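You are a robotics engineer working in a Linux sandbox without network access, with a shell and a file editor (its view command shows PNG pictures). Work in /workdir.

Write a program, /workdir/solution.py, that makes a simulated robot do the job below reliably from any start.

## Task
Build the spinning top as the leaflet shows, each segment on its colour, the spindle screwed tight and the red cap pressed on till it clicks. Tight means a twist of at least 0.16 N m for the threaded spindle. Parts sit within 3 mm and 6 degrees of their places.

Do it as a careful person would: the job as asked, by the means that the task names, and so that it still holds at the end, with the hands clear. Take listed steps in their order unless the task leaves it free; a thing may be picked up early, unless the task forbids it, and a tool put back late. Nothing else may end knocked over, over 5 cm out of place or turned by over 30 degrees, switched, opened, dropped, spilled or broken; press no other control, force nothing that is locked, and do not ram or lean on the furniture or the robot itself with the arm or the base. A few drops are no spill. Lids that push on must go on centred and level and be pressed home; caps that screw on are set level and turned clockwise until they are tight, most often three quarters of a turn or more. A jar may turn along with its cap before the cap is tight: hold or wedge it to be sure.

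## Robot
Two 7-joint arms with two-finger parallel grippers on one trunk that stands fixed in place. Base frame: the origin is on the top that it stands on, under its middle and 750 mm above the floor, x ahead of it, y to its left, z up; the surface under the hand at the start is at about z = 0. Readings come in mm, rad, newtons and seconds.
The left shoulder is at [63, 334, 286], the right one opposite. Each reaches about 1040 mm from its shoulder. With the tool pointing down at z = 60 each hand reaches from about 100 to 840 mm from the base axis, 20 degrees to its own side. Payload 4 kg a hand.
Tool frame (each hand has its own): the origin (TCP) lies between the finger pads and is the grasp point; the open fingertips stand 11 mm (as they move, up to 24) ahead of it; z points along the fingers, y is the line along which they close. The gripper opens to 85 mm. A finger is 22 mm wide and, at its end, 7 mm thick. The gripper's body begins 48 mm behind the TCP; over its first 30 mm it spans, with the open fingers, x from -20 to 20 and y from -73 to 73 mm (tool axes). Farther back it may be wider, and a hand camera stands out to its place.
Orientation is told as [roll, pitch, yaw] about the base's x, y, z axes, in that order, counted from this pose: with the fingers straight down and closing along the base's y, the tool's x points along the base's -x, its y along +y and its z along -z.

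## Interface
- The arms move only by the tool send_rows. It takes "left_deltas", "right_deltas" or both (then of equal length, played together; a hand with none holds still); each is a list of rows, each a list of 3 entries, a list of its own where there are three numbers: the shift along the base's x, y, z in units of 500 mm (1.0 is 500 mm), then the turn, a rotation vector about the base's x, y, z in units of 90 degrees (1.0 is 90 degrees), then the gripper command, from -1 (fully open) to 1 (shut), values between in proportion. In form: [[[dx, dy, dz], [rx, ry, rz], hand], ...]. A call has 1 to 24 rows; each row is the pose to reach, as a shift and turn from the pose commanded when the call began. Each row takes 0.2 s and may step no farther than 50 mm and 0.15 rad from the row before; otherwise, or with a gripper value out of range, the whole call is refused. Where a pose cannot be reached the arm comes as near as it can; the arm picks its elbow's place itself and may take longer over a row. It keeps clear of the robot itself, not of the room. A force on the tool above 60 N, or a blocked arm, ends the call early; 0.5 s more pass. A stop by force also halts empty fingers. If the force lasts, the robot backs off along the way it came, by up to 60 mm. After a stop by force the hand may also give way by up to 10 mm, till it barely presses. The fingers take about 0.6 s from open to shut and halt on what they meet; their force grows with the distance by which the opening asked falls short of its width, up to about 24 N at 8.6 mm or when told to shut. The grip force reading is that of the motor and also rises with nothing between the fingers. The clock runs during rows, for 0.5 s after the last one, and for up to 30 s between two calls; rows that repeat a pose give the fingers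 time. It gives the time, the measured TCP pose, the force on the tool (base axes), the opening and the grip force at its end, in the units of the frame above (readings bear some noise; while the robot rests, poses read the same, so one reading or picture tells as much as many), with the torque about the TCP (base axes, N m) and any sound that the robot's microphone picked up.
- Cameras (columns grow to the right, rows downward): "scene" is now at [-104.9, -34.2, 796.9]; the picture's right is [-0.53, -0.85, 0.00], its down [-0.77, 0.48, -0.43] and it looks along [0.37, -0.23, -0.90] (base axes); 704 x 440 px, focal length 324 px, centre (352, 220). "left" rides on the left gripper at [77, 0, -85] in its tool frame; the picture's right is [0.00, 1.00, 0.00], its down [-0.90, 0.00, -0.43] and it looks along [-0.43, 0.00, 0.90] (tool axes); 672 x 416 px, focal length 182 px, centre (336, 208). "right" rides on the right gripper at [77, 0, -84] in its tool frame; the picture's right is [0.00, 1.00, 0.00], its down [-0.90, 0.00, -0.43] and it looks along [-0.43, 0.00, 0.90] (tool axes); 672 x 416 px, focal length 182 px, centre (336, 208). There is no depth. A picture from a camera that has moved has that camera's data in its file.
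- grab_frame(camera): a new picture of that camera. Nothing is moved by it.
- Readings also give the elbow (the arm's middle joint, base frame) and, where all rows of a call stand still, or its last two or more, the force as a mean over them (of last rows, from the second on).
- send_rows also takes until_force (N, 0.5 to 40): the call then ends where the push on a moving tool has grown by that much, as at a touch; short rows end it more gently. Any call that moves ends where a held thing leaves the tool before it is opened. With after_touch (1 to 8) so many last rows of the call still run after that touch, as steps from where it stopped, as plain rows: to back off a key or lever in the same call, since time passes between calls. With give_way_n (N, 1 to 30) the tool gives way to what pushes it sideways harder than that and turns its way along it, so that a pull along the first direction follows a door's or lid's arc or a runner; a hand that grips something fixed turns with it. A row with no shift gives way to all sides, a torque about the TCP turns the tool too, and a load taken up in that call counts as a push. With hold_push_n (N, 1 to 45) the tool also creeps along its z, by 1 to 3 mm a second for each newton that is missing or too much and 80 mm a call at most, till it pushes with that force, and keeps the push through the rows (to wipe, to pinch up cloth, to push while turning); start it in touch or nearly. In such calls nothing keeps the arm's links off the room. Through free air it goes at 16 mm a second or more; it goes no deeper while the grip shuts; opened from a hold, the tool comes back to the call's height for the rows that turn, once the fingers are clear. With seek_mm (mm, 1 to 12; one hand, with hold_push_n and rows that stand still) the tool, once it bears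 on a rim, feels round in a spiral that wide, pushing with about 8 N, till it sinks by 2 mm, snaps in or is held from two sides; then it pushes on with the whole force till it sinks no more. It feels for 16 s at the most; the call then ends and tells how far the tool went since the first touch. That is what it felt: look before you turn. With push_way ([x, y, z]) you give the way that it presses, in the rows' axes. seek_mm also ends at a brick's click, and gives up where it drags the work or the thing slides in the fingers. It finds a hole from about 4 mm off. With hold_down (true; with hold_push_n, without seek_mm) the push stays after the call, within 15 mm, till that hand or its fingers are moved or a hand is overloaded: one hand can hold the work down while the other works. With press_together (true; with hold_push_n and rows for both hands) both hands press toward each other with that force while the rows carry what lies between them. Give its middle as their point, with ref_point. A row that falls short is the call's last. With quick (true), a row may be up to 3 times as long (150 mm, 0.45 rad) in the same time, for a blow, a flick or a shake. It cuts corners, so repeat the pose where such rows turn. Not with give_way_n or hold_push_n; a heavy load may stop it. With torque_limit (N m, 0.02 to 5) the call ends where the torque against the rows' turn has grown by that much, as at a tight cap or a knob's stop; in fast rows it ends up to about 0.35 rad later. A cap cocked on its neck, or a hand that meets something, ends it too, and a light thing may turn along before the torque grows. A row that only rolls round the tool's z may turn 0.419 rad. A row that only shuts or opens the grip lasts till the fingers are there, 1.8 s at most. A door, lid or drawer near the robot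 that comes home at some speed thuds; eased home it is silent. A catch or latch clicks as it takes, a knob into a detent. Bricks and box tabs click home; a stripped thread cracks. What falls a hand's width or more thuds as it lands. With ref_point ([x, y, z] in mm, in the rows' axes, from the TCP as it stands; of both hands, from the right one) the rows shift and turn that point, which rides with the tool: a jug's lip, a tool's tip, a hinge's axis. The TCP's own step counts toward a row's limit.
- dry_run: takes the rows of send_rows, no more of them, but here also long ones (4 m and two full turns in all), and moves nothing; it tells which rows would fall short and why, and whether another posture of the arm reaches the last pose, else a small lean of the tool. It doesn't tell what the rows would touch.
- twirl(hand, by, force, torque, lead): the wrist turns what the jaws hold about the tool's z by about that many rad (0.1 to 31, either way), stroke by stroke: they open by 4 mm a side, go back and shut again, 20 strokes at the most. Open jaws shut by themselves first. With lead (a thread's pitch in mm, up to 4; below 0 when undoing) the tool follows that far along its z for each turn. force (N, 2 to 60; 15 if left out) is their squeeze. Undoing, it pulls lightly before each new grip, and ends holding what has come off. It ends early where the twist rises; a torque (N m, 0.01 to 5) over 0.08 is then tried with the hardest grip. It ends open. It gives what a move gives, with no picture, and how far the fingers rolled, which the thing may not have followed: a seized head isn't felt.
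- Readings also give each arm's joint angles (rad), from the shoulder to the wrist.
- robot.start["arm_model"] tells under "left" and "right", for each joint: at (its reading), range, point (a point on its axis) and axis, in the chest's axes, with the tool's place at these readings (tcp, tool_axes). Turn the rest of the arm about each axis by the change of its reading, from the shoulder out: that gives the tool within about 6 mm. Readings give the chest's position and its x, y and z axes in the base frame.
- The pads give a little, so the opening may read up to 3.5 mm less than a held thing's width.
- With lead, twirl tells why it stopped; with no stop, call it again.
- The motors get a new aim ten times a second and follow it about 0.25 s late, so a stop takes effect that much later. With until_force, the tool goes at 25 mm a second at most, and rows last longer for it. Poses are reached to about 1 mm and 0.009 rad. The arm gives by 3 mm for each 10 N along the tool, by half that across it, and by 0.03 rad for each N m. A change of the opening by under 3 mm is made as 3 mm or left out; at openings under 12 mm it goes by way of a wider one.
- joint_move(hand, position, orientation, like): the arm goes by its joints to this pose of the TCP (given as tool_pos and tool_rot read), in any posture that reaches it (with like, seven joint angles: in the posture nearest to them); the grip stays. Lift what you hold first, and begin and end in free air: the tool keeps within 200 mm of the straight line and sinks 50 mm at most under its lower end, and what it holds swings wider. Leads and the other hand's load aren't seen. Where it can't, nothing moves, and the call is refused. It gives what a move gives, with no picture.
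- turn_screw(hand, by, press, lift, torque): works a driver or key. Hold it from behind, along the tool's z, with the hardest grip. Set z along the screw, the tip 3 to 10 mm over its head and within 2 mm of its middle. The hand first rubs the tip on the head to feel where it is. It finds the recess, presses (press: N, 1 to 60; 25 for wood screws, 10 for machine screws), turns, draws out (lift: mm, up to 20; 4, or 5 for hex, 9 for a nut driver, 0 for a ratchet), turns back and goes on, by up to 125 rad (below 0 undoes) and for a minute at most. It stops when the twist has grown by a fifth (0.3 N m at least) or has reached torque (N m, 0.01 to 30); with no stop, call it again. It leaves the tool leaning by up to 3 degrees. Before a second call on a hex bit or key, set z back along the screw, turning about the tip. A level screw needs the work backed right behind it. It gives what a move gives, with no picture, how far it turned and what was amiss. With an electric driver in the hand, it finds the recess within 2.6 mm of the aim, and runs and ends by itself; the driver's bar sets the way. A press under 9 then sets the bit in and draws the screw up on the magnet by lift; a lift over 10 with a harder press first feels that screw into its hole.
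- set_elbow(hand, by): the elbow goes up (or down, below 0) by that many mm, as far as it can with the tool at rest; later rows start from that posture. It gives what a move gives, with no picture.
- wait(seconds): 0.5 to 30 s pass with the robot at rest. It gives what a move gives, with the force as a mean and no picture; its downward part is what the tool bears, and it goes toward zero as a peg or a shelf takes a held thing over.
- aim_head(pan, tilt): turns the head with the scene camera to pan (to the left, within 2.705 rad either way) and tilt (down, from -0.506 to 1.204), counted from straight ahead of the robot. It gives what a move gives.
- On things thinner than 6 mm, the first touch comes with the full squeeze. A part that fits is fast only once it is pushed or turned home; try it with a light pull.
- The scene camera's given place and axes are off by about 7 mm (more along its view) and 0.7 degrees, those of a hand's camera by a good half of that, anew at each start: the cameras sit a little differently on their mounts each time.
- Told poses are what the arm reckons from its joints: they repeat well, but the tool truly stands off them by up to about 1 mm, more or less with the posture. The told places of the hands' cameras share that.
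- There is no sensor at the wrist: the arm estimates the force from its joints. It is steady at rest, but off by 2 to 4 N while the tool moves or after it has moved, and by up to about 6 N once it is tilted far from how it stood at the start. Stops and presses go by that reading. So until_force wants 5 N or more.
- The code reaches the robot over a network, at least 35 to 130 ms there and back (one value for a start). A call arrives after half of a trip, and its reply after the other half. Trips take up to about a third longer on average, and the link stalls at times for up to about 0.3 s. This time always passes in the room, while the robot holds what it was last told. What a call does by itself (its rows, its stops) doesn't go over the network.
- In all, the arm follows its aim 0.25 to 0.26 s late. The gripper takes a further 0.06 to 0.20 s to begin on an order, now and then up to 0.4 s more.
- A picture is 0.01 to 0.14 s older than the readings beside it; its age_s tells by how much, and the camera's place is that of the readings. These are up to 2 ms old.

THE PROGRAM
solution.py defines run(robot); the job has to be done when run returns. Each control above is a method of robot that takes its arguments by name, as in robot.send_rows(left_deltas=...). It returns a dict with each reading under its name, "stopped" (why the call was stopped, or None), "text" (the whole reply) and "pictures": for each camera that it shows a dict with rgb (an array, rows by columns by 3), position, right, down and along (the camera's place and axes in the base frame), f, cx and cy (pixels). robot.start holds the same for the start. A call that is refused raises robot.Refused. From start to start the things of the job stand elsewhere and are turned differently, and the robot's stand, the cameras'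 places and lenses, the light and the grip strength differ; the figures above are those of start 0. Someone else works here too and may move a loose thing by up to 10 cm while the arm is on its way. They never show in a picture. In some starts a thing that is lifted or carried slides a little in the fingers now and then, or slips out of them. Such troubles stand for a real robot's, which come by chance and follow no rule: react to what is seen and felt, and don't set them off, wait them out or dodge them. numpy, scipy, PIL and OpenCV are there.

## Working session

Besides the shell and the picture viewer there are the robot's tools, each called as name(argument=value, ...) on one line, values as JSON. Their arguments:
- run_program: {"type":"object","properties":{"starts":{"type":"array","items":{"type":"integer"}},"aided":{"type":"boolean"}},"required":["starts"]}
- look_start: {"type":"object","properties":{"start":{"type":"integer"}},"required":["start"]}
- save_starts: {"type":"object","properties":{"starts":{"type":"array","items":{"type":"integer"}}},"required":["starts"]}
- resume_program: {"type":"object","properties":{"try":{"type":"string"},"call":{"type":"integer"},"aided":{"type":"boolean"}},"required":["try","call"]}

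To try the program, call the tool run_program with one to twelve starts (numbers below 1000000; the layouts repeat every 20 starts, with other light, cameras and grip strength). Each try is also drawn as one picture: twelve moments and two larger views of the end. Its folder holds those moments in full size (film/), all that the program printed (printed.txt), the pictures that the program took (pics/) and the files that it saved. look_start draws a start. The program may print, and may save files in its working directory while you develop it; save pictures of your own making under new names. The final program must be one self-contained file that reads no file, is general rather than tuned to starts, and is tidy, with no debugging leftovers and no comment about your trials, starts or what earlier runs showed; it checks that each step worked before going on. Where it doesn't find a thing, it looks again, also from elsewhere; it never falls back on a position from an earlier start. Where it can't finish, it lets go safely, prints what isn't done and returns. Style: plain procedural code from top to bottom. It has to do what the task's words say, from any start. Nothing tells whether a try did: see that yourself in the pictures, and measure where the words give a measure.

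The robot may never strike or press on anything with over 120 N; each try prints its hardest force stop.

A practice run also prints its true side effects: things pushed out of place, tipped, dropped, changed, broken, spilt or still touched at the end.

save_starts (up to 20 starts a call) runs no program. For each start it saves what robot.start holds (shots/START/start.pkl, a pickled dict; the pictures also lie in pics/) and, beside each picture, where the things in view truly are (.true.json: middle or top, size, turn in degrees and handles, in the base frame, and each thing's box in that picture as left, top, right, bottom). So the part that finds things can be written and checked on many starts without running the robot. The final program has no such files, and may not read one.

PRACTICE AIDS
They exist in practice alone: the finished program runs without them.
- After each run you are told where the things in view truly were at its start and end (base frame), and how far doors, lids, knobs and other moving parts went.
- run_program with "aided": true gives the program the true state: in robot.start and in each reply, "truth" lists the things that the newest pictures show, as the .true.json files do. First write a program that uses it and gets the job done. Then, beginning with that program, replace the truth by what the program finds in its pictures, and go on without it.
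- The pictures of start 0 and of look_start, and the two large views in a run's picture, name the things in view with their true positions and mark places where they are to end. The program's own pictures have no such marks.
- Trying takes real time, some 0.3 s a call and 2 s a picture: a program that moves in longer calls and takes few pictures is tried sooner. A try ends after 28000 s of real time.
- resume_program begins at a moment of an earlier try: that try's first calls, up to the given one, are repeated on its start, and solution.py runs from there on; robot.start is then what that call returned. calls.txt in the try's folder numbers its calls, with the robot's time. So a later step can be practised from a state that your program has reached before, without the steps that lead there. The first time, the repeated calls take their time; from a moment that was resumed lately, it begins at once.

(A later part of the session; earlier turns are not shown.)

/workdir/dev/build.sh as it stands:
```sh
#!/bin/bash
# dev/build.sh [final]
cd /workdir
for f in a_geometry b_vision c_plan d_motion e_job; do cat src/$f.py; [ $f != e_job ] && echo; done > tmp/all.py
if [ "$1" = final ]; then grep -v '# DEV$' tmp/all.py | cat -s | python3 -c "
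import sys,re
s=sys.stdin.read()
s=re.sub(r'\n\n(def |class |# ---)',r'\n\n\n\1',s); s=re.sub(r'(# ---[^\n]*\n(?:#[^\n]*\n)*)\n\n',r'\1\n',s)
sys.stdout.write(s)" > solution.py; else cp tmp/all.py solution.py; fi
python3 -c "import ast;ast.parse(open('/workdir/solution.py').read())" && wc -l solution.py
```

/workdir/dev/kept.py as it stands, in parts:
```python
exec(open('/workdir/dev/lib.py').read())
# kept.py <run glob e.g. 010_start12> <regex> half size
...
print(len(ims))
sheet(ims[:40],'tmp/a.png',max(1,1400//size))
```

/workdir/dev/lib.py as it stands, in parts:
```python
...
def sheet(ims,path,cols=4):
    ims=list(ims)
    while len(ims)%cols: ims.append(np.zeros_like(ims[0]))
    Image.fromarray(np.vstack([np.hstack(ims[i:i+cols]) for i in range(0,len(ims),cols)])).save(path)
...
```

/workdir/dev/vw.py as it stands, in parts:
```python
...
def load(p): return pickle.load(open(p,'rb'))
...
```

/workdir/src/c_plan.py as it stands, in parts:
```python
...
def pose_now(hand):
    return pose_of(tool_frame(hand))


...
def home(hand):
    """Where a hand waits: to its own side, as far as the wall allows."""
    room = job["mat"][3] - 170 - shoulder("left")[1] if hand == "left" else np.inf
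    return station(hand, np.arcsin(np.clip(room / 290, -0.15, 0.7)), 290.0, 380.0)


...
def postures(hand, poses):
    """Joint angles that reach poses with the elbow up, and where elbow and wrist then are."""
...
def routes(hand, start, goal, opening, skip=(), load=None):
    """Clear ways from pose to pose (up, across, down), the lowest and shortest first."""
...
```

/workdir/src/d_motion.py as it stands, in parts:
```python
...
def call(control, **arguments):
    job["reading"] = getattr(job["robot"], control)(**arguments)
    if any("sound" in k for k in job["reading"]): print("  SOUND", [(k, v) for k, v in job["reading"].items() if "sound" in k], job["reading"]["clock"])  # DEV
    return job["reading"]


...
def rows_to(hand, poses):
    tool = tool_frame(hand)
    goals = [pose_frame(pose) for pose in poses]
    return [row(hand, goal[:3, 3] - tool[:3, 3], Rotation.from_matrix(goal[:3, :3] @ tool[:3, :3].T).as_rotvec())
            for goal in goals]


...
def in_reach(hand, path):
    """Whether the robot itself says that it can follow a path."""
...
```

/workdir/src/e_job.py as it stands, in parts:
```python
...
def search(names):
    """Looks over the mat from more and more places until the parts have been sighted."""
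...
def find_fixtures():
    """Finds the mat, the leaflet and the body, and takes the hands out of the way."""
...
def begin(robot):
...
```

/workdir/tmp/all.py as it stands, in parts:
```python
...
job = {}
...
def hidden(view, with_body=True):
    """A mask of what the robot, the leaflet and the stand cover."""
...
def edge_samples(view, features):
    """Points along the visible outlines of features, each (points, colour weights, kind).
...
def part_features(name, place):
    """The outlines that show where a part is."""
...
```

```bash
cd /workdir && cat > dev/full.py <<'EOF'
exec(open('/workdir/dev/lib.py').read())
ims=[]
for f in sys.argv[1:]:
    v,n,p,b=pickle.load(open(glob.glob('runs/'+f+'*')[0],'rb')); v['rgb']=v['rgb'].astype(np.float32)
    job.clear(); job.update(b)
    im=np.clip(v['rgb']*1.2,0,255).astype(np.uint8).copy()
    h=hidden(v).astype(np.uint8); e=cv2.morphologyEx(h,cv2.MORPH_GRADIENT,np.ones((2,2),np.uint8))>0
    im[e]=(255,255,0)
    for a,b_,share,spots,normals,w,kind in edge_samples(v,part_features(n,p)):
        for q in spots[::2]: im[int(np.clip(q[1],0,415)),int(np.clip(q[0],0,671))]=(255,0,255)
    ims.append(im)
sheet(ims,'tmp/a.png',2)
EOF
python3 dev/full.py 010_start12/k24 010_start12/k25 010_start14/k21 010_start14/k22 010_start2/k31 010_start2/k32
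```

```text
(no output)
```

View /workdir/tmp/a.png

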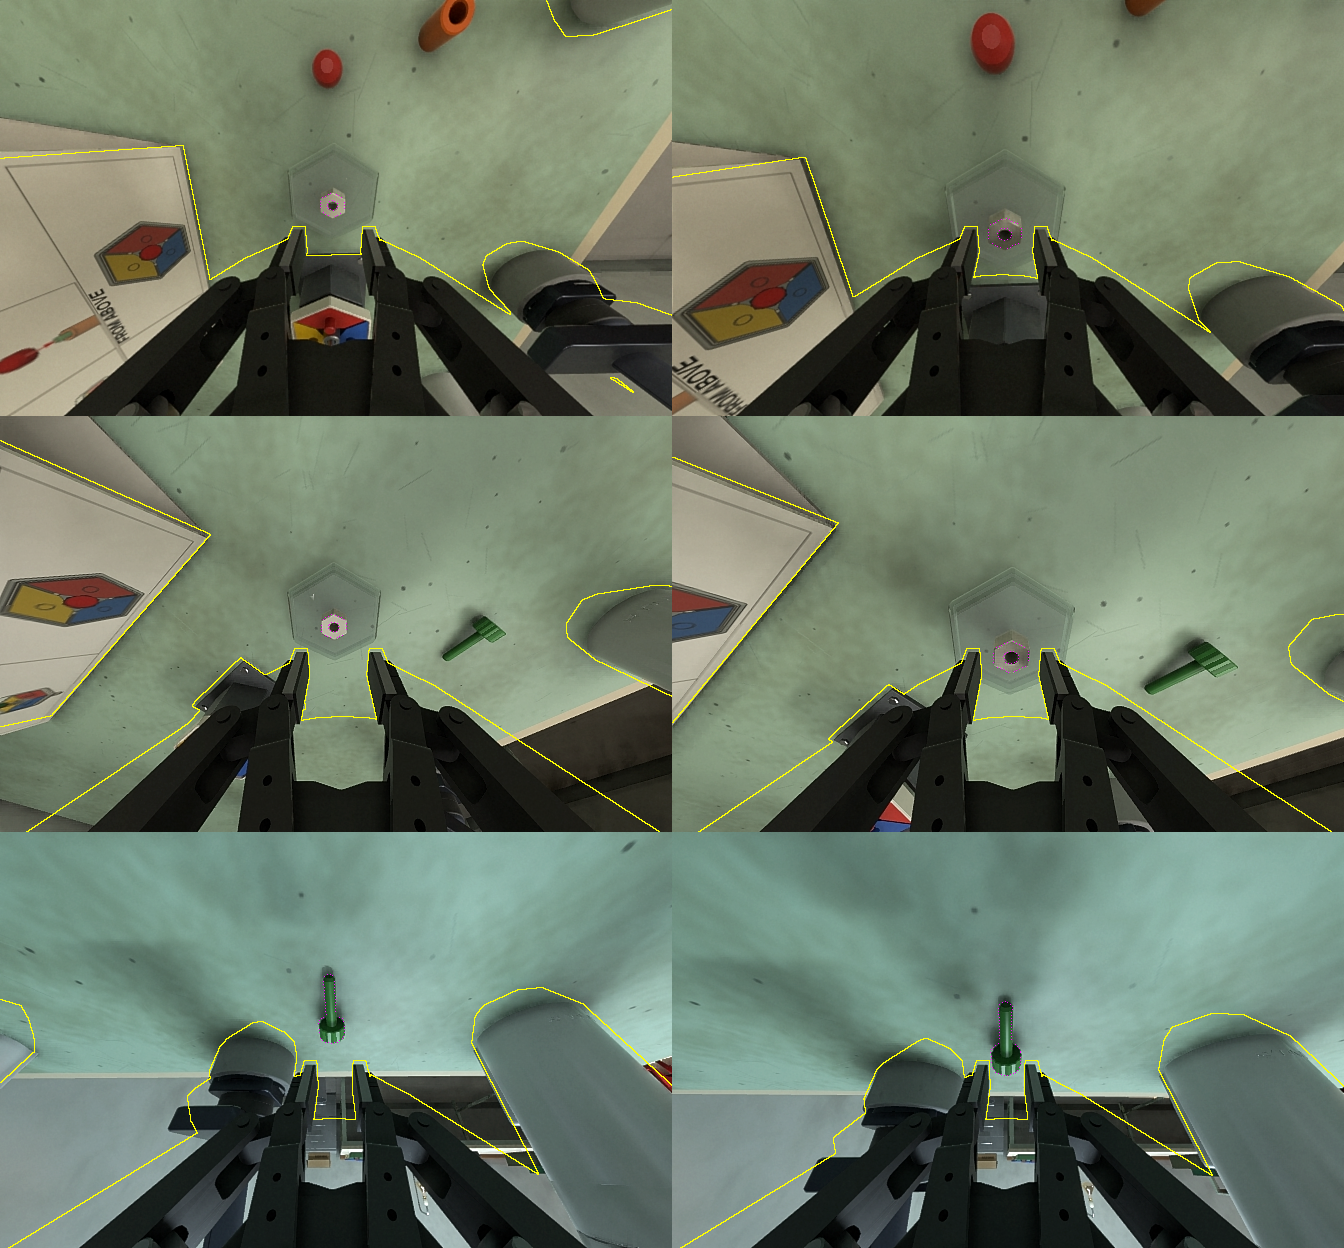

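```bash
cd /workdir && sed -n 255,268p runs/010_start11/calls.txt && cat > solution.py <<'EOF'
import numpy as np
def show(tag, r):
    t = r["text"]
    print(tag, {k: v for k, v in r.items() if "left" not in k and k not in ("text", "pictures", "arm_model") and "chest" not in k})
    print("   TEXT:", " | ".join(l for l in t.splitlines() if not l.startswith(("left_", "right_", "chest", "head", "clock")))[:600])
def run(robot):
    show("start", robot.start)
    show("elbow", robot.set_elbow(hand="right", by=300))
    show("elbow", robot.set_elbow(hand="right", by=300))
    for i in range(5):
        r = robot.twirl(hand="right", by=31.0, force=20.0, torque=0.25, lead=1.25)
        show("twirl", r)
EOF
```

```text
255 307.6 s dry_run
256 312.2 s send_rows
257 315.6 s send_rows
258 315.7 s grab_frame
259 316.5 s send_rows
260 317.3 s send_rows
261 319.2 s send_rows
262 384.1 s twirl
263 444.0 s twirl
264 513.0 s twirl
265 514.0 s send_rows
266 515.2 s send_rows
267 515.2 s grab_frame
268 516.2 s send_rows
```

resume_program(try="010_start11", call=261)

```text
start 11: the program ran to its end; ended at 571 s after 7 calls; force stops 0; side effects: none; picture: runs/011_start11/film.png
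truly, at the start (base frame, mm): ballast weight middle [389.0, -21.0, 13.0], turned 178.0 degrees; colour segment middle [203.0, 286.0, 10.0], turned -56.0 degrees; colour segment middle [211.0, 130.0, 10.0], turned -167.0 degrees; colour segment middle [306.0, 61.0, 10.0], turned 171.0 degrees; dome lid middle [48.0, -180.0, 18.0], turned 140.0 degrees; grip sleeve middle [309.0, -280.0, 19.0], turned -6.0 degrees; threaded spindle middle [372.0, -342.0, 10.0], turned -106.0 degrees; end cap middle [395.0, -121.0, 11.0], turned -117.0 degrees; leaflet middle [547.0, -87.0, 133.0], turned -86.0 degrees; spinning top body middle [293.0, -90.0, 62.0], turned -90.0 degrees
truly, at the end (base frame, mm): ballast weight middle [292.0, -90.0, 68.0], turned -149.0 degrees; colour segment middle [293.0, -120.0, 74.0], turned -89.0 degrees; colour segment middle [318.0, -75.0, 74.0], turned 30.0 degrees; colour segment middle [267.0, -76.0, 74.0], turned 150.0 degrees; dome lid middle [293.0, -90.0, 86.0], turned 30.0 degrees; grip sleeve middle [309.0, -280.0, 19.0], turned -6.0 degrees; threaded spindle middle [293.0, -90.0, 137.0], turned 157.0 degrees; end cap middle [395.0, -121.0, 11.0], turned -117.0 degrees; spinning top body middle [293.0, -90.0, 62.0], turned -90.0 degrees; leaflet middle [547.0, -87.0, 133.0], turned -86.0 degrees
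77, 2.15, -0.967, 1.306, -3.061], 'right_elbow': [3.9, 7.1, 532.0], 'head pan, tilt': [0.002, 1.199], 'fingers rolled': 15.184, 'strokes': 6}
   TEXT: fingers rolled: 15.184 | strokes: 6
twirl {'stopped': None, 'clock': 445.7, 'right_tool_pos': [293.1, -89.6, 134.1], 'right_tool_rot': [-0.01, -0.005, -0.251], 'right_force': [-1.2, 0.4, 1.7], 'right_mean force': [-1.16, 0.27, 1.58], 'right_wrist_torque': [0.0, -0.17, 0.0], 'right_grip_width': 41.3, 'right_gripper_force': 0.0, 'right_joint angles': [1.768, 0.939, 1.669, 2.149, -0.97, 1.306, -3.063], 'right_elbow': [5.0, 8.9, 528.8], 'head pan, tilt': [0.002, 1.199], 'fingers rolled': 12.566, 'strokes': 5}
   TEXT: fingers rolled: 12.566 | strokes: 5
twirl {'stopped': None, 'clock': 516.2, 'right_tool_pos': [292.8, -89.8, 134.1], 'right_tool_rot': [-0.014, 0.003, 0.887], 'right_force': [-0.8, -0.5, 0.4], 'right_mean force': [-0.61, -0.42, 0.06], 'right_wrist_torque': [0.1, -0.09, -0.02], 'right_grip_width': 40.6, 'right_gripper_force': 0.0, 'right_joint angles': [1.613, 0.49, 1.096, 2.149, -0.576, 0.841, -2.416], 'right_elbow': [60.1, -126.0, 654.0], 'head pan, tilt': [0.002, 1.199], 'fingers rolled': 11.414, 'strokes': 6}
   TEXT: fingers rolled: 11.414 | strokes: 6
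twirl {'stopped': 'the twist at the wrist rose to the torque asked for', 'clock': 530.7, 'right_tool_pos': [293.0, -89.9, 134.9], 'right_tool_rot': [-0.012, -0.009, 0.052], 'right_force': [-1.3, 1.2, -0.6], 'right_mean force': [-1.29, 1.25, -0.69], 'right_wrist_torque': [-0.07, -0.14, 0.0], 'right_grip_width': 40.6, 'right_gripper_force': 0.0, 'right_joint angles': [1.726, 0.627, 1.337, 2.15, -0.742, 0.97, -3.054], 'right_elbow': [30.8, -80.1, 622.9], 'head pan, tilt': [0.002, 1.199], 'fingers rolled': 0.716, 'strokes': 2}
   TEXT: fingers rolled: 0.716 | strokes: 2 | stopped: the twist at the wrist rose to the torque asked for
twirl {'stopped': 'the twist at the wrist rose to the torque asked for', 'clock': 570.6, 'right_tool_pos': [292.7, -89.5, 136.9], 'right_tool_rot': [0.01, 0.004, 2.417], 'right_force': [-0.3, 0.0, 0.9], 'right_mean force': [-0.4, 0.01, 0.58], 'right_wrist_torque': [0.1, -0.09, 0.04], 'right_grip_width': 40.6, 'right_gripper_force': 0.0, 'right_joint angles': [1.374, 0.377, 0.74, 2.131, -0.358, 0.77, -1.129], 'right_elbow': [98.1, -176.0, 675.9], 'head pan, tilt': [0.002, 1.199], 'fingers rolled': 3.892, 'strokes': 4}
   TEXT: fingers rolled: 3.892 | strokes: 4 | stopped: the twist at the wrist rose to the torque asked for
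```

```bash
cd /workdir && head -8 runs/011_start11/printed.txt | cut -c1-900; cat runs/011_start11/calls.txt | tail -12; cat shots/11/pics/*scene.true.json | head -c 1500
```

```text
start {'stopped': "stopped in row 5 (right hand): the force on the tool changed by as much as was asked; the commanded pose now lies on the row's line, as far along as the tool got", 'clock': 319.1, 'right_tool_pos': [292.9, -90.0, 138.0], 'right_tool_rot': [-0.004, -0.002, 2.349], 'right_force': [-0.3, 0.3, 2.2], 'right_wrist_torque': [-0.04, -0.07, -0.04], 'right_grip_width': 26.9, 'right_gripper_force': 20.4, 'right_joint angles': [1.005, 0.312, 0.264, 2.129, -0.124, 0.71, -1.452], 'right_elbow': [135.1, -223.1, 686.1], "right joints allow a turn about the tool's z of": [2.967, -6.109], 'head pan, tilt': [0.002, 1.199], 'stopped in row 5 (right hand)': "the force on the tool changed by as much as was asked; the commanded pose now lies on the row's line, as far along as the tool got"}
   TEXT: right joints allow a turn about the tool's z of: [2.967, -6.109] | stopped in row 5 (right hand): the force on the tool changed by as much as was asked; the commanded pose now lies on the row's line, as far along as the tool got
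elbow {'stopped': None, 'clock': 320.0, 'right_tool_pos': [292.5, -90.0, 138.1], 'right_tool_rot': [-0.007, 0.002, 2.349], 'right_force': [2.0, -0.4, 2.1], 'right_wrist_torque': [0.03, -0.05, -0.09], 'right_grip_width': 26.9, 'right_gripper_force': 21.0, 'right_joint angles': [1.011, 0.309, 0.265, 2.133, -0.12, 0.707, -1.459], 'right_elbow': [133.9, -223.1, 686.2], 'right hand out of reach, approached as far as the arm can': 'row 1', 'head pan, tilt': [0.002, 1.199]}
   TEXT: right hand out of reach, approached as far as the arm can: row 1
elbow {'stopped': None, 'clock': 320.9, 'right_tool_pos': [292.5, -90.0, 138.2], 'right_tool_rot': [-0.007, 0.002, 2.349], 'right_force': [2.3, -0.4, 2.2], 'right_wrist_torque': [0.03, -0.06, -0.09], 'right_grip_width': 26.9, 'right_gripper_force': 21.0, 'right_joint angles': [1.011, 0.309, 0.265, 2.133, -0.12, 0.707, -1.459], 'right_elbow': [133.9, -223.1, 686.2], 'right hand out of reach, approached as far as the arm can': 'row 1', 'head pan, tilt': [0.002, 1.199]}
   TEXT: right hand out of reach, approached as far as the arm can: row 1
twirl {'stopped': None, 'clock': 385.8, 'right_tool_pos': [293.0, -89.9, 136.8], 'right_tool_rot': [-0.004, -0.007, -0.251], 'right_force': [-0.4, 1.6, 0.7], 'right_mean force': [-0.37, 1.6, 0.82], 'right_wrist_torque': [-0.34, -0.09, -0.1], 'right_grip_width': 41.3, 'right_gripper_force': 0.1, 'right_joint angles': [1.773, 0.932, 1.677, 2.15, -0.967, 1.306, -3.061], 'right_elbow': [3.9, 7.1, 532.0], 'head pan, tilt': [0.002, 1.199], 'fingers rolled': 15.184, 'strokes': 6}
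   TEXT: fingers rolled: 15.184 | strokes: 6
257 315.5 s send_rows
258 315.6 s grab_frame
259 316.4 s send_rows
260 317.2 s send_rows
261 319.1 s send_rows
262 320.0 s set_elbow
263 320.9 s set_elbow
264 385.8 s twirl
265 445.7 s twirl
266 516.2 s twirl
267 530.7 s twirl
268 570.6 s twirl
{"time_s": 0.0, "things": [{"name": "ballast weight", "centre": [389.0, -21.0, 13.0], "size": [44.0, 44.0, 26.0], "yaw": 178.0, "tilt": 0, "foot_top_z": [0.0, 26.0], "box": [318, 193, 334, 208]}, {"name": "colour segment", "centre": [203.0, 286.0, 10.0], "size": [38.0, 82.0, 20.0], "yaw": -56.0, "tilt": 0, "foot_top_z": [0.0, 20.0], "box": [200, 272, 219, 296]}, {"name": "colour segment", "centre": [211.0, 130.0, 10.0], "size": [38.0, 82.0, 20.0], "yaw": -167.0, "tilt": 0, "foot_top_z": [0.0, 20.0], "box": [259, 260, 290, 276]}, {"name": "colour segment", "centre": [306.0, 61.0, 10.0], "size": [38.0, 82.0, 20.0], "yaw": 171.0, "tilt": 0, "foot_top_z": [0.0, 20.0], "box": [284, 224, 315, 238]}, {"name": "dome lid", "centre": [48.0, -180.0, 18.0], "size": [114.0, 99.0, 36.0], "yaw": 140.0, "tilt": 0, "foot_top_z": [0.0, 36.0], "box": [388, 292, 437, 336]}, {"name": "grip sleeve", "centre": [309.0, -280.0, 19.0], "size": [22.0, 22.0, 38.0], "yaw": -6.0, "tilt": 0, "foot_top_z": [0.0, 38.0], "box": [420, 202, 431, 215]}, {"name": "threaded spindle", "centre": [372.0, -342.0, 10.0], "size": [27.0, 27.0, 66.0], "yaw": -106.0, "tilt": 100, "foot_top_z": [-10.0, 30.0], "box": [427, 184, 451, 194]}, {"name": "end cap", "centre": [395.0, -121.0, 11.0], "size": [26.0, 26.0, 21.0], "yaw": -117.0, "tilt": 0, "foot_top_z": [0.0, 21.0], "box": [357, 187, 366, 197]}, {"name": "leaflet", "centre": [547.0, -87.0, 133.0], "size": [420.0, 193.0, 265.0], "yaw": -86.0, "tilt": 0, "foot_top_z": [0.
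```

```bash
cd /workdir && cat > solution.py <<'EOF'
import numpy as np
def show(tag, r, robot):
    g = robot.grab_frame(camera="right")
    t = [(x["yaw"], x["centre"][2]) for x in g.get("truth", []) if "spindle" in x["name"]]
    print(tag, "yaw %.3f" % r["right_tool_rot"][2], "z", r["right_tool_pos"][2], "T", r["right_wrist_torque"], "F", r["right_force"], r["right_grip_width"], r["right_gripper_force"], t, r.get("heard"), r["stopped"], r["right_joint angles"][2], r["right_joint angles"][6])
def turn(a, g): return [[0,0,0],[0,0,a/(np.pi/2)],g]
def run(robot):
    show("start", robot.start, robot)
    r = robot.send_rows(right_deltas=[turn(0.14*(i+1), 0.0) for i in range(16)])
    show("back", r, robot)
    r = robot.send_rows(right_deltas=[turn(0, 1.0)])
    show("shut", r, robot)
    for i in range(28):
        r = robot.send_rows(right_deltas=[turn(-0.1, 1.0)]*2)
        show("step %d" % i, r, robot)
EOF
```

```text
(no output)
```

resume_program(try="011_start11", call=266, aided=true)

```text
start 11: the program ran to its end; ended at 551 s after 61 calls; force stops 0; side effects: spin spindle is still touched; picture: runs/012_start11/film.png
truly, at the start (base frame, mm): ballast weight middle [389.0, -21.0, 13.0], turned 178.0 degrees; colour segment middle [203.0, 286.0, 10.0], turned -56.0 degrees; colour segment middle [211.0, 130.0, 10.0], turned -167.0 degrees; colour segment middle [306.0, 61.0, 10.0], turned 171.0 degrees; dome lid middle [48.0, -180.0, 18.0], turned 140.0 degrees; grip sleeve middle [309.0, -280.0, 19.0], turned -6.0 degrees; threaded spindle middle [372.0, -342.0, 10.0], turned -106.0 degrees; end cap middle [395.0, -121.0, 11.0], turned -117.0 degrees; leaflet middle [547.0, -87.0, 133.0], turned -86.0 degrees; spinning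 top body middle [293.0, -90.0, 62.0], turned -90.0 degrees
truly, at the end (base frame, mm): ballast weight middle [292.0, -90.0, 69.0], turned -154.0 degrees; colour segment middle [290.0, -119.0, 75.0], turned -95.0 degrees; colour segment middle [320.0, -77.0, 75.0], turned 25.0 degrees; colour segment middle [268.0, -73.0, 75.0], turned 146.0 degrees; dome lid middle [293.0, -90.0, 87.0], turned 25.0 degrees; grip sleeve middle [309.0, -280.0, 19.0], turned -6.0 degrees; threaded spindle middle [293.0, -90.0, 138.0], turned 151.0 degrees; end cap middle [395.0, -121.0, 11.0], turned -117.0 degrees; spinning top body middle [293.0, -90.0, 63.0], turned -95.0 degrees; leaflet middle [547.0, -87.0, 133.0], turned -86.0 degrees
0.7 [(153.0, 138.0)] None None 0.634 -1.168
step 7 yaw 2.336 z 134.4 T [-0.29, -0.11, 0.13] F [-1.1, 1.2, 1.4] 26.9 21.2 [(153.0, 138.0)] None None 0.658 -1.255
step 8 yaw 2.230 z 134.3 T [-0.03, -0.16, 0.09] F [-0.5, 0.1, 0.8] 26.9 20.7 [(153.0, 138.0)] None None 0.686 -1.346
step 9 yaw 2.131 z 134.3 T [0.05, 0.04, 0.08] F [-0.3, 0.5, 1.9] 26.9 20.7 [(153.0, 138.0)] None None 0.71 -1.433
step 10 yaw 2.039 z 134.5 T [-0.23, -0.05, 0.16] F [-0.5, 2.3, 1.0] 26.9 20.5 [(153.0, 138.0)] None None 0.735 -1.511
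step 11 yaw 1.930 z 134.4 T [-0.09, 0.06, 0.15] F [0.4, 1.2, 1.8] 26.9 20.6 [(153.0, 138.0)] None None 0.761 -1.597
step 12 yaw 1.833 z 134.4 T [0.01, -0.19, 0.11] F [-1.2, -0.3, 1.6] 26.9 20.8 [(153.0, 138.0)] None None 0.787 -1.681
step 13 yaw 1.726 z 134.4 T [-0.14, -0.06, 0.05] F [-0.7, 1.4, 0.3] 26.9 20.4 [(153.0, 138.0)] None None 0.817 -1.77
step 14 yaw 1.637 z 134.5 T [-0.14, 0.05, 0.13] F [0.3, 0.6, 0.9] 26.9 20.7 [(153.0, 138.0)] None None 0.867 -1.826
step 15 yaw 1.537 z 134.4 T [0.16, -0.2, 0.17] F [-0.6, -0.2, 1.1] 26.9 20.5 [(152.0, 138.0)] None None 0.894 -1.908
step 16 yaw 1.435 z 134.4 T [0.04, -0.22, 0.06] F [-1.1, 0.7, 1.3] 26.9 20.6 [(152.0, 138.0)] None None 0.922 -1.991
step 17 yaw 1.330 z 134.4 T [-0.19, -0.01, 0.12] F [-0.5, -0.5, 2.1] 26.9 20.9 [(152.0, 138.0)] None None 0.953 -2.079
step 18 yaw 1.239 z 134.4 T [0.06, -0.2, 0.05] F [-0.2, 0.3, 1.2] 26.9 21.0 [(152.0, 138.0)] None None 0.979 -2.157
step 19 yaw 1.133 z 134.4 T [-0.01, 0.03, 0.09] F [-0.4, -0.1, 1.2] 26.9 21.0 [(152.0, 138.0)] None None 1.009 -2.239
step 20 yaw 1.033 z 134.4 T [-0.16, -0.07, 0.13] F [0.2, 0.9, 1.3] 26.9 20.5 [(152.0, 138.0)] None None 1.035 -2.318
step 21 yaw 0.928 z 134.3 T [-0.34, -0.06, 0.05] F [-1.2, 0.8, 1.4] 26.2 20.4 [(152.0, 138.0)] None None 1.063 -2.398
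step 22 yaw 0.836 z 134.3 T [-0.09, 0.01, 0.14] F [0.3, -0.3, 0.5] 26.9 20.3 [(152.0, 138.0)] None None 1.091 -2.473
step 23 yaw 0.735 z 134.3 T [-0.13, 0.05, 0.2] F [-0.3, 1.3, 1.1] 26.9 20.9 [(152.0, 138.0)] None None 1.117 -2.55
step 24 yaw 0.632 z 134.4 T [0.04, -0.16, 0.11] F [-1.1, -0.5, 1.4] 26.9 21.2 [(152.0, 138.0)] None None 1.145 -2.63
step 25 yaw 0.531 z 134.4 T [-0.08, -0.04, 0.14] F [-1.6, -0.1, 4.3] 26.9 20.9 [(152.0, 138.0)] None None 1.171 -2.707
step 26 yaw 0.434 z 134.4 T [0.01, -0.12, 0.09] F [-0.5, 0.5, 1.6] 26.9 20.8 [(151.0, 138.0)] None None 1.203 -2.782
step 27 yaw 0.337 z 134.3 T [-0.23, 0.04, 0.04] F [-0.1, 1.7, 1.1] 26.9 20.7 [(151.0, 138.0)] None None 1.26 -2.824
```

```bash
cd /workdir && head -12 runs/012_start11/printed.txt | cut -c1-200; python3 -c "
import re,numpy as np
T=[eval(re.search(r'T (\[.*?\])',l).group(1)) for l in open('runs/012_start11/printed.txt')]
T=np.array(T);print(T[:3]);print(T[5:].mean(0),T[5:].std(0))"; ls runs/012_start11/pics | tail -3
```

```text
start yaw 0.886 z 134.0 T [0.1, -0.09, -0.02] F [-0.8, -0.5, 0.4] 40.6 0.1 [(159.0, 137.0)] None None 1.096 -2.416
back yaw 3.133 z 133.9 T [-0.1, -0.09, -0.09] F [-0.8, 1.1, 0.4] 40.6 0.0 [(159.0, 137.0)] None None 0.428 -0.559
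shut yaw 3.129 z 134.1 T [-0.13, -0.11, -0.06] F [-0.9, -0.7, 1.8] 26.9 20.6 [(159.0, 137.0)] None None 0.428 -0.562
step 0 yaw 3.035 z 134.4 T [-0.23, -0.05, 0.06] F [0.0, 1.0, 2.4] 26.9 21.1 [(157.0, 137.0)] None None 0.452 -0.648
step 1 yaw 2.937 z 134.6 T [-0.04, -0.04, 0.12] F [-1.4, -0.5, 4.9] 26.2 21.3 [(157.0, 137.0)] None None 0.476 -0.738
step 2 yaw 2.835 z 135.0 T [-0.23, -0.15, 0.11] F [-0.5, 0.2, 4.2] 26.9 21.0 [(154.0, 138.0)] None None 0.501 -0.831
step 3 yaw 2.731 z 134.8 T [-0.12, -0.04, 0.17] F [-0.8, 1.0, 3.9] 26.9 20.9 [(154.0, 138.0)] None None 0.559 -0.904
step 4 yaw 2.628 z 134.5 T [-0.17, -0.12, 0.05] F [-1.9, 0.1, 5.1] 26.9 20.4 [(154.0, 138.0)] None None 0.585 -0.997
step 5 yaw 2.529 z 134.3 T [-0.14, -0.11, 0.19] F [-0.2, 0.0, 4.5] 26.9 20.6 [(154.0, 138.0)] None None 0.609 -1.082
step 6 yaw 2.434 z 134.4 T [0.11, 0.07, 0.13] F [-0.2, -0.1, 1.7] 26.9 20.7 [(153.0, 138.0)] None None 0.634 -1.168
step 7 yaw 2.336 z 134.4 T [-0.29, -0.11, 0.13] F [-1.1, 1.2, 1.4] 26.9 21.2 [(153.0, 138.0)] None None 0.658 -1.255
step 8 yaw 2.230 z 134.3 T [-0.03, -0.16, 0.09] F [-0.5, 0.1, 0.8] 26.9 20.7 [(153.0, 138.0)] None None 0.686 -1.346
[[ 0.1  -0.09 -0.02]
 [-0.1  -0.09 -0.09]
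 [-0.13 -0.11 -0.06]]
[-0.08961538 -0.06615385  0.11307692] [0.12420457 0.09051464 0.04512966]
365_right.png
367_right.json
367_right.png
```

View /workdir/runs/012_start11/film.png

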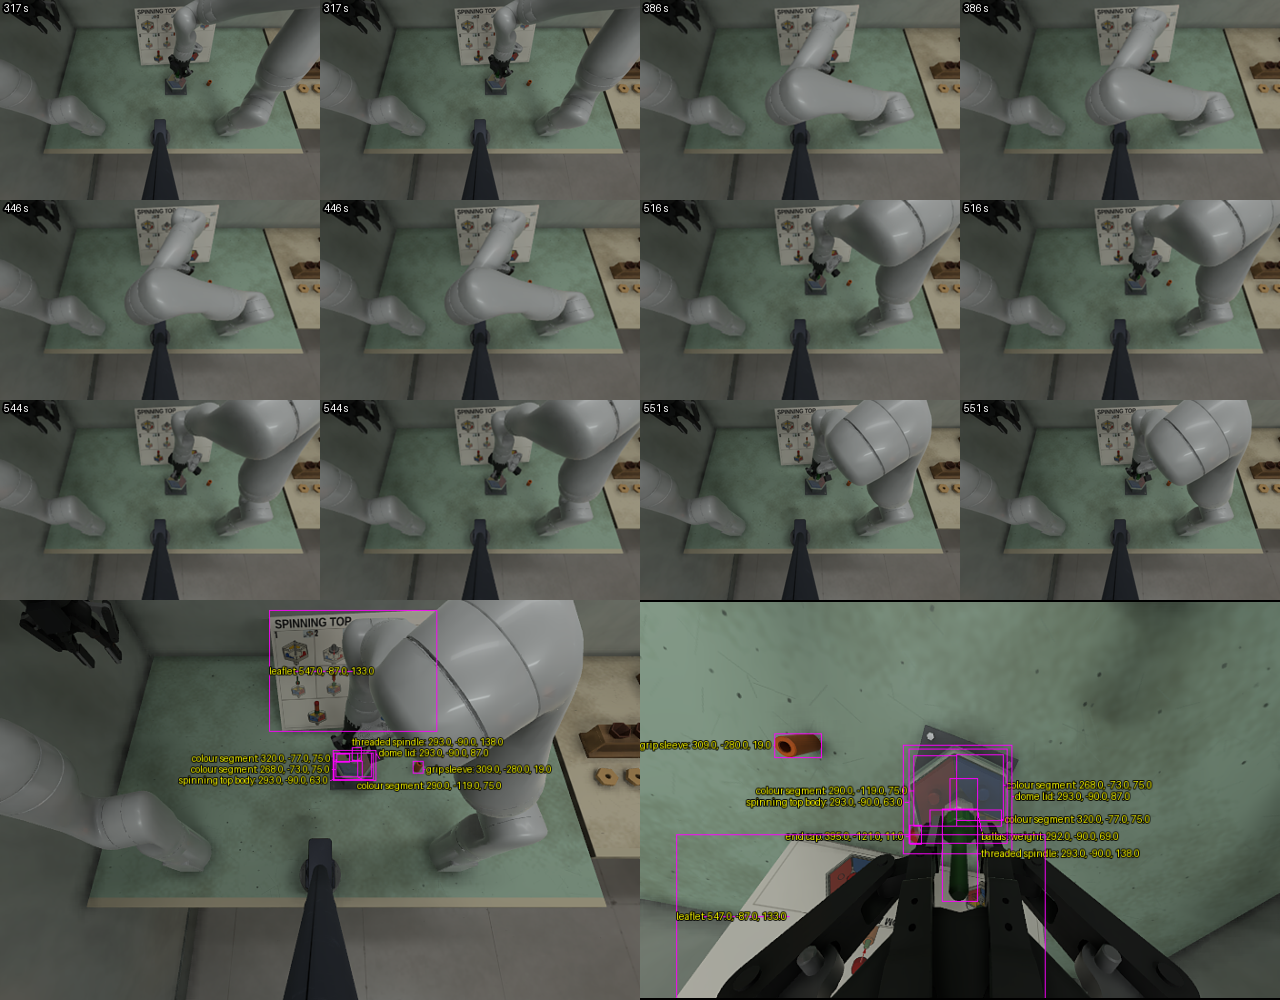

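```bash
cd /workdir
cat > solution.py <<'EOF'
import numpy as np
def turn(a, g, z=0): return [[0,0,z/500],[0,0,a/(np.pi/2)],g]
def run(robot):
    def send(rows, **k): return robot.send_rows(right_deltas=rows, **k)
    def tz(n=6):
        v = [robot.wait(seconds=0.5)["right_wrist_torque"][2] for _ in range(n)]
        return "%.3f+-%.3f" % (np.mean(v), np.std(v))
    def yaw():
        g = robot.grab_frame(camera="right")
        return [(x["yaw"], x["centre"][2]) for x in g.get("truth", []) if "spindle" in x["name"] or "body" in x["name"]]
    send([turn(0.14*(i+1), 0.0) for i in range(22)])
    print("after acw", tz(10))
    v = [send([turn(-0.035, 0.0)])["right_wrist_torque"][2] for i in range(10)]
    print("free cw", v, np.mean(v), tz(10))
    r = send([turn(0, 1.0)])
    print("shut", tz(10), yaw())
    v = [send([turn(-0.035, 1.0)]) for i in range(40)]
    print("cw", [r["right_wrist_torque"][2] for r in v]); print([r["right_grip_width"] for r in v])
    print("mean", np.mean([r["right_wrist_torque"][2] for r in v[5:]]), "rest", tz(10), tz(10), yaw())
    for lim in (0.12, 0.16, 0.2, 0.24, 0.28):
        send([turn(0, 0.0)]); r0 = send([turn(0.14*(i+1), 0.0) for i in range(5)]); r0 = send([turn(0, 1.0)])
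        r = send([turn(-0.03*(i+1), 1.0) for i in range(24)], torque_limit=lim)
        print(lim, round(r["right_tool_rot"][2]-r0["right_tool_rot"][2], 2), (r["stopped"] or "")[:60], r["right_wrist_torque"][2], tz(), yaw())
    send([turn(0, 0.0)]); print("open", tz(), yaw())
EOF
```

```text
(no output)
```

resume_program(try="011_start11", call=266, aided=true)

```text
start 11: the program ran to its end; ended at 693 s after 167 calls; force stops 0; side effects: none; picture: runs/013_start11/film.png
truly, at the start (base frame, mm): ballast weight middle [389.0, -21.0, 13.0], turned 178.0 degrees; colour segment middle [203.0, 286.0, 10.0], turned -56.0 degrees; colour segment middle [211.0, 130.0, 10.0], turned -167.0 degrees; colour segment middle [306.0, 61.0, 10.0], turned 171.0 degrees; dome lid middle [48.0, -180.0, 18.0], turned 140.0 degrees; grip sleeve middle [309.0, -280.0, 19.0], turned -6.0 degrees; threaded spindle middle [372.0, -342.0, 10.0], turned -106.0 degrees; end cap middle [395.0, -121.0, 11.0], turned -117.0 degrees; leaflet middle [547.0, -87.0, 133.0], turned -86.0 degrees; spinning top body middle [293.0, -90.0, 62.0], turned -90.0 degrees
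truly, at the end (base frame, mm): ballast weight middle [292.0, -90.0, 69.0], turned -153.0 degrees; colour segment middle [291.0, -119.0, 75.0], turned -94.0 degrees; colour segment middle [320.0, -76.0, 75.0], turned 26.0 degrees; colour segment middle [268.0, -73.0, 75.0], turned 146.0 degrees; dome lid middle [293.0, -90.0, 87.0], turned 25.0 degrees; grip sleeve middle [309.0, -280.0, 19.0], turned -6.0 degrees; threaded spindle middle [293.0, -90.0, 138.0], turned 150.0 degrees; end cap middle [395.0, -121.0, 11.0], turned -117.0 degrees; spinning top body middle [293.0, -90.0, 63.0], turned -94.0 degrees; leaflet middle [547.0, -87.0, 133.0], turned -86.0 degrees
after acw 0.093+-0.005
free cw [-0.05, 0.06, 0.05, -0.02, 0.02, -0.14, 0.09, -0.03, -0.02, 0.05] 0.000999999999999998 0.050+-0.004
shut 0.095+-0.008 [(159.0, 137.0), (-90.0, 62.0)]
cw [0.09, 0.16, 0.06, 0.2, 0.15, 0.04, 0.08, 0.06, 0.12, 0.05, 0.19, 0.2, 0.16, 0.12, 0.15, 0.22, 0.13, 0.05, 0.17, 0.05, 0.1, 0.27, 0.23, 0.22, 0.26, 0.18, 0.14, 0.06, 0.1, 0.03, 0.17, 0.11, 0.15, 0.07, 0.02, 0.19, 0.21, 0.09, 0.17, 0.02]
[26.9, 26.9, 26.9, 26.9, 26.9, 26.9, 26.9, 26.9, 26.2, 26.2, 26.2, 26.9, 26.9, 26.9, 26.9, 26.9, 26.9, 26.9, 26.9, 26.9, 26.2, 26.2, 26.2, 26.9, 26.9, 26.9, 26.9, 26.9, 26.9, 26.9, 26.9, 26.2, 26.2, 26.2, 26.9, 26.9, 26.9, 26.9, 26.9, 26.9]
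mean 0.13085714285714287 rest -0.018+-0.012 -0.044+-0.007 [(151.0, 138.0), (-95.0, 63.0)]
0.12 -0.07 stopped in row 4 (right hand): the torque grew by the amount -0.04 -0.072+-0.007 [(153.0, 138.0), (-93.0, 63.0)]
0.16 -0.06 stopped in row 3 (right hand): the torque grew by the amount -0.02 0.012+-0.007 [(152.0, 138.0), (-94.0, 63.0)]
0.2 -0.22 stopped in row 9 (right hand): the torque grew by the amount -0.07 -0.050+-0.010 [(152.0, 138.0), (-94.0, 63.0)]
0.24 -0.71  0.21 0.152+-0.013 [(150.0, 138.0), (-95.0, 63.0)]
0.28 -0.29 stopped in row 11 (right hand): the torque grew by the amoun 0.03 0.040+-0.006 [(150.0, 138.0), (-94.0, 63.0)]
open 0.002+-0.004 [(150.0, 138.0), (-94.0, 63.0)]
```

```bash
cd /workdir && for d in runs/0*; do echo $d $(grep -h gripped $d/printed.txt | head -2 | awk '{print $3}'); done
cat > solution.py <<'EOF'
import numpy as np
def turn(a, g, z=0): return [[0,0,z/500],[0,0,a/(np.pi/2)],g]
def run(robot):
    def send(rows, **k): return robot.send_rows(right_deltas=rows, **k)
    def yaw():
        g = robot.grab_frame(camera="right")
        t = {x["name"]: x for x in g.get("truth", [])}
        return int(t["threaded spindle"]["yaw"] - t["spinning top body"]["yaw"]), int(t["spinning top body"]["yaw"])
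    send([turn(0.14*(i+1), 0.0) for i in range(8)])
    r = send([turn(0, 1.0)])
    print("shut", yaw())
    for s, n in ((1, 12), (-1, 16)):
        for k in range(n):
            v = [send([turn(s*0.0262, 1.0)])["right_wrist_torque"][2] for i in range(4)]
            print(s, k, round(np.mean(v), 2), yaw())
    send([turn(0, 0.0)]); print("open", yaw())
EOF
```

```text
runs/002_start2
runs/003_start2
runs/004_start2
runs/005_start2
runs/006_start2
runs/007_start18
runs/008_start18 24.2 24.0
runs/009_start11 21.0 20.4
runs/009_start18 23.9 24.2
runs/010_start11 20.7 21.5
runs/010_start12 34.4 33.6
runs/010_start14 29.0 28.8
runs/010_start2 41.1 40.8
runs/011_start11
runs/012_start11
runs/013_start11grep: runs/002_start2/printed.txt: No such file or directory
```

resume_program(try="011_start11", call=266, aided=true)

```text
start 11: the program ran to its end; ended at 610 s after 145 calls; force stops 0; side effects: none; picture: runs/014_start11/film.png
truly, at the start (base frame, mm): ballast weight middle [389.0, -21.0, 13.0], turned 178.0 degrees; colour segment middle [203.0, 286.0, 10.0], turned -56.0 degrees; colour segment middle [211.0, 130.0, 10.0], turned -167.0 degrees; colour segment middle [306.0, 61.0, 10.0], turned 171.0 degrees; dome lid middle [48.0, -180.0, 18.0], turned 140.0 degrees; grip sleeve middle [309.0, -280.0, 19.0], turned -6.0 degrees; threaded spindle middle [372.0, -342.0, 10.0], turned -106.0 degrees; end cap middle [395.0, -121.0, 11.0], turned -117.0 degrees; leaflet middle [547.0, -87.0, 133.0], turned -86.0 degrees; spinning top body middle [293.0, -90.0, 62.0], turned -90.0 degrees
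truly, at the end (base frame, mm): ballast weight middle [292.0, -90.0, 68.0], turned -149.0 degrees; colour segment middle [293.0, -120.0, 74.0], turned -89.0 degrees; colour segment middle [319.0, -74.0, 74.0], turned 30.0 degrees; colour segment middle [267.0, -75.0, 74.0], turned 151.0 degrees; dome lid middle [293.0, -90.0, 86.0], turned 30.0 degrees; grip sleeve middle [309.0, -280.0, 19.0], turned -6.0 degrees; threaded spindle middle [293.0, -90.0, 137.0], turned 159.0 degrees; end cap middle [395.0, -121.0, 11.0], turned -117.0 degrees; spinning top body middle [293.0, -90.0, 62.0], turned -90.0 degrees; leaflet middle [547.0, -87.0, 133.0], turned -86.0 degrees
shut (249, -90)
1 0 -0.12 (249, -87)
1 1 -0.11 (249, -86)
1 2 -0.15 (250, -85)
1 3 -0.24 (253, -85)
1 4 -0.14 (259, -85)
1 5 -0.08 (265, -85)
1 6 -0.08 (-89, -85)
1 7 -0.04 (-83, -85)
1 8 -0.05 (-77, -85)
1 9 -0.0 (-71, -85)
1 10 -0.05 (-64, -86)
1 11 -0.07 (-58, -86)
-1 0 0.04 (-59, -91)
-1 1 0.08 (-65, -91)
-1 2 -0.03 (-71, -91)
-1 3 0.05 (-77, -91)
-1 4 -0.02 (-82, -91)
-1 5 0.02 (-88, -91)
-1 6 0.06 (266, -91)
-1 7 0.1 (263, -93)
-1 8 0.04 (260, -95)
-1 9 0.09 (256, -95)
-1 10 0.15 (252, -95)
-1 11 0.26 (251, -95)
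-1 12 0.16 (250, -95)
-1 13 0.05 (250, -95)
-1 14 0.06 (250, -95)
-1 15 0.2 (249, -95)
open (249, -90)
```

```bash
cd /workdir
dev/build.sh && python3 - <<'EOF'
s=open('/workdir/solution.py').read()
s=s[:s.index('def run(robot):')]+'''
def run(robot):
    begin(robot)
    np.set_printoptions(precision=2, suppress=True, linewidth=200)
    find_fixtures()
    job["things"] = {}
    def tell(tag, hand):
        r = job["reading"]; a, e, _ = postures(hand, [pose_now(hand)])
        print(tag, r["clock"], np.array(r[hand + "_joint angles"]), a[0], np.array(r[hand + "_elbow"]) - e[0], pose_now(hand), [k for k in r if "reach" in k])
    hand = "right"
    for goal in ([215.8, 131.7, 104., 0.21, 0], [290, -90, 160, 2.5, 0], [364, -594, 100, 0, 0], [292, -89, 160, -2.1, 0], home(hand)):
        path = next(routes(hand, pose_now(hand), np.array(goal, float), 40), None)
        if path is None:
            print("no path"); continue
        print("path", len(path), in_reach(hand, path))
        for first in range(0, len(path), 8):
            send(hand, rows_to(hand, path[first:first + 8]))
            tell("  moved", hand)
            r = job["reading"]; a, e, _ = postures(hand, [pose_now(hand)])
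            drop = e[0, 2] - r[hand + "_elbow"][2]
            if drop > 4:
                call("set_elbow", hand=hand, by=float(drop + 5))
                tell("  ELBOW", hand)
'''
open('/workdir/solution.py','w').write(s)
EOF
```

```text
1467 solution.py
```

run_program(starts=[11])

```text
start 11: the program ran to its end; ended at 76 s after 40 calls; force stops 0; side effects: none; picture: runs/015_start11/film.png
truly, at the start (base frame, mm): ballast weight middle [389.0, -21.0, 13.0], turned 178.0 degrees; colour segment middle [203.0, 286.0, 10.0], turned -56.0 degrees; colour segment middle [211.0, 130.0, 10.0], turned -167.0 degrees; colour segment middle [306.0, 61.0, 10.0], turned 171.0 degrees; dome lid middle [48.0, -180.0, 18.0], turned 140.0 degrees; grip sleeve middle [309.0, -280.0, 19.0], turned -6.0 degrees; threaded spindle middle [372.0, -342.0, 10.0], turned -106.0 degrees; end cap middle [395.0, -121.0, 11.0], turned -117.0 degrees; leaflet middle [547.0, -87.0, 133.0], turned -86.0 degrees; spinning top body middle [293.0, -90.0, 62.0], turned -90.0 degrees
truly, at the end (base frame, mm): ballast weight middle [389.0, -21.0, 13.0], turned 178.0 degrees; colour segment middle [203.0, 286.0, 10.0], turned -56.0 degrees; colour segment middle [211.0, 130.0, 10.0], turned -167.0 degrees; colour segment middle [306.0, 61.0, 10.0], turned 171.0 degrees; dome lid middle [48.0, -180.0, 18.0], turned 140.0 degrees; grip sleeve middle [309.0, -280.0, 19.0], turned -6.0 degrees; threaded spindle middle [372.0, -342.0, 10.0], turned -106.0 degrees; end cap middle [395.0, -121.0, 11.0], turned -117.0 degrees
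.2    99.3     0.01    0.01] []
  moved 55.0 [-0.37  0.53  0.49  1.97 -0.37  0.72 -2.06] [-0.71  0.5   0.    1.97 -0.    0.67 -2.43] [45.03 51.93 -8.77] [ 364.1 -594.1  100.4   -0.    -0. ] []
  ELBOW 55.9 [-0.37  0.53  0.49  1.97 -0.37  0.72 -2.06] [-0.71  0.5   0.    1.97 -0.    0.67 -2.43] [45.09 51.92 -8.79] [ 364.  -594.1  100.4   -0.    -0. ] []
  dry right hand would fall short: row 18, 19, 20, 21, 22, 23, 24 (row 18: joint 6, 7 at its end (1 is at the shoulder); short by 9.0 mm and 1.85 rad; another posture of the arm reaches the last pose) [ 364.  -594.1  100.4   -0.    -0. ] [292.   -89.   160.     4.18   0.  ] [-0.368, 0.534, 0.49, 1.97, -0.372, 0.721, -2.063]
path 41 False
  moved 58.1 [-0.3   0.39  0.32  2.15 -0.2   0.64 -1.64] [-0.53  0.37  0.    2.16 -0.    0.61 -1.86] [17.07 28.74 -2.78] [ 351.1  -503.5   111.4     0.75   -0.  ] []
  moved 60.3 [-0.2   0.26  0.06  2.29 -0.02  0.59 -1.25] [-0.23  0.25  0.    2.3   0.    0.59 -1.3 ] [-2.25  1.46 -0.12] [ 335.9  -399.6   122.3    -4.68    0.  ] []
  moved 62.5 [-0.04  0.2  -0.2   2.31  0.06  0.64 -0.87] [ 0.14  0.18  0.    2.33 -0.    0.63 -0.82] [  1.83 -16.14  -0.58] [ 321.5  -295.9   136.     -3.82   -0.  ] []
  moved 64.6 [ 0.13  0.23 -0.44  2.23  0.14  0.71 -0.49] [ 0.52  0.2   0.    2.25 -0.    0.7  -0.34] [ 18.49 -31.25  -2.62] [ 307.   -192.4   148.     -2.96   -0.01] []
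  moved 66.8 [ 0.25  0.35 -0.7   2.07  0.31  0.82 -0.09] [ 0.82  0.27  0.    2.09 -0.    0.78  0.22] [ 59.1  -49.25  -9.63] [291.7 -88.9 159.4  -2.1   0. ] []
  ELBOW 67.7 [ 0.24  0.35 -0.7   2.07  0.31  0.81 -0.09] [ 0.82  0.27  0.    2.09 -0.    0.78  0.22] [ 59.29 -49.7   -9.58] [291.9 -89.6 159.4  -2.1   0. ] []
  moved 68.5 [ 0.26  0.35 -0.7   2.06  0.31  0.83 -0.1 ] [0.82 0.27 0.   2.08 0.   0.79 0.22] [ 58.94 -49.1   -9.21] [291.6 -88.4 160.2  -2.1  -0. ] []
  ELBOW 70.5 [ 0.71  0.28 -0.11  2.08  0.05  0.79  0.19] [0.82 0.27 0.   2.08 0.   0.79 0.22] [ 8.41 -9.18 -0.21] [291.9 -88.6 159.8  -2.1  -0. ] []
path 19 True
  moved 72.7 [ 0.4  -0.12  0.14  2.17  0.02  1.1   0.03] [ 0.27 -0.12  0.    2.17  0.    1.1   0.03] [ 2.09 -7.38 -0.6 ] [ 282.8  -274.1   250.6    -2.84    0.  ] []
  moved 75.0 [ 0.08 -0.16  0.59  1.83  0.09  1.45 -0.07] [-0.62 -0.13  0.    1.82  0.    1.45  0.05] [-24.07 -39.13  -2.24] [ 272.6  -483.4   354.5    -3.71   -0.  ] []
  moved 76.3 [-0.01 -0.09  0.71  1.69  0.05  1.52 -0.06] [-0.77 -0.06  0.    1.68  0.    1.51 -0.  ] [-18.06 -20.35  -0.97] [ 270.5  -537.    380.     -3.92    0.  ] []
```

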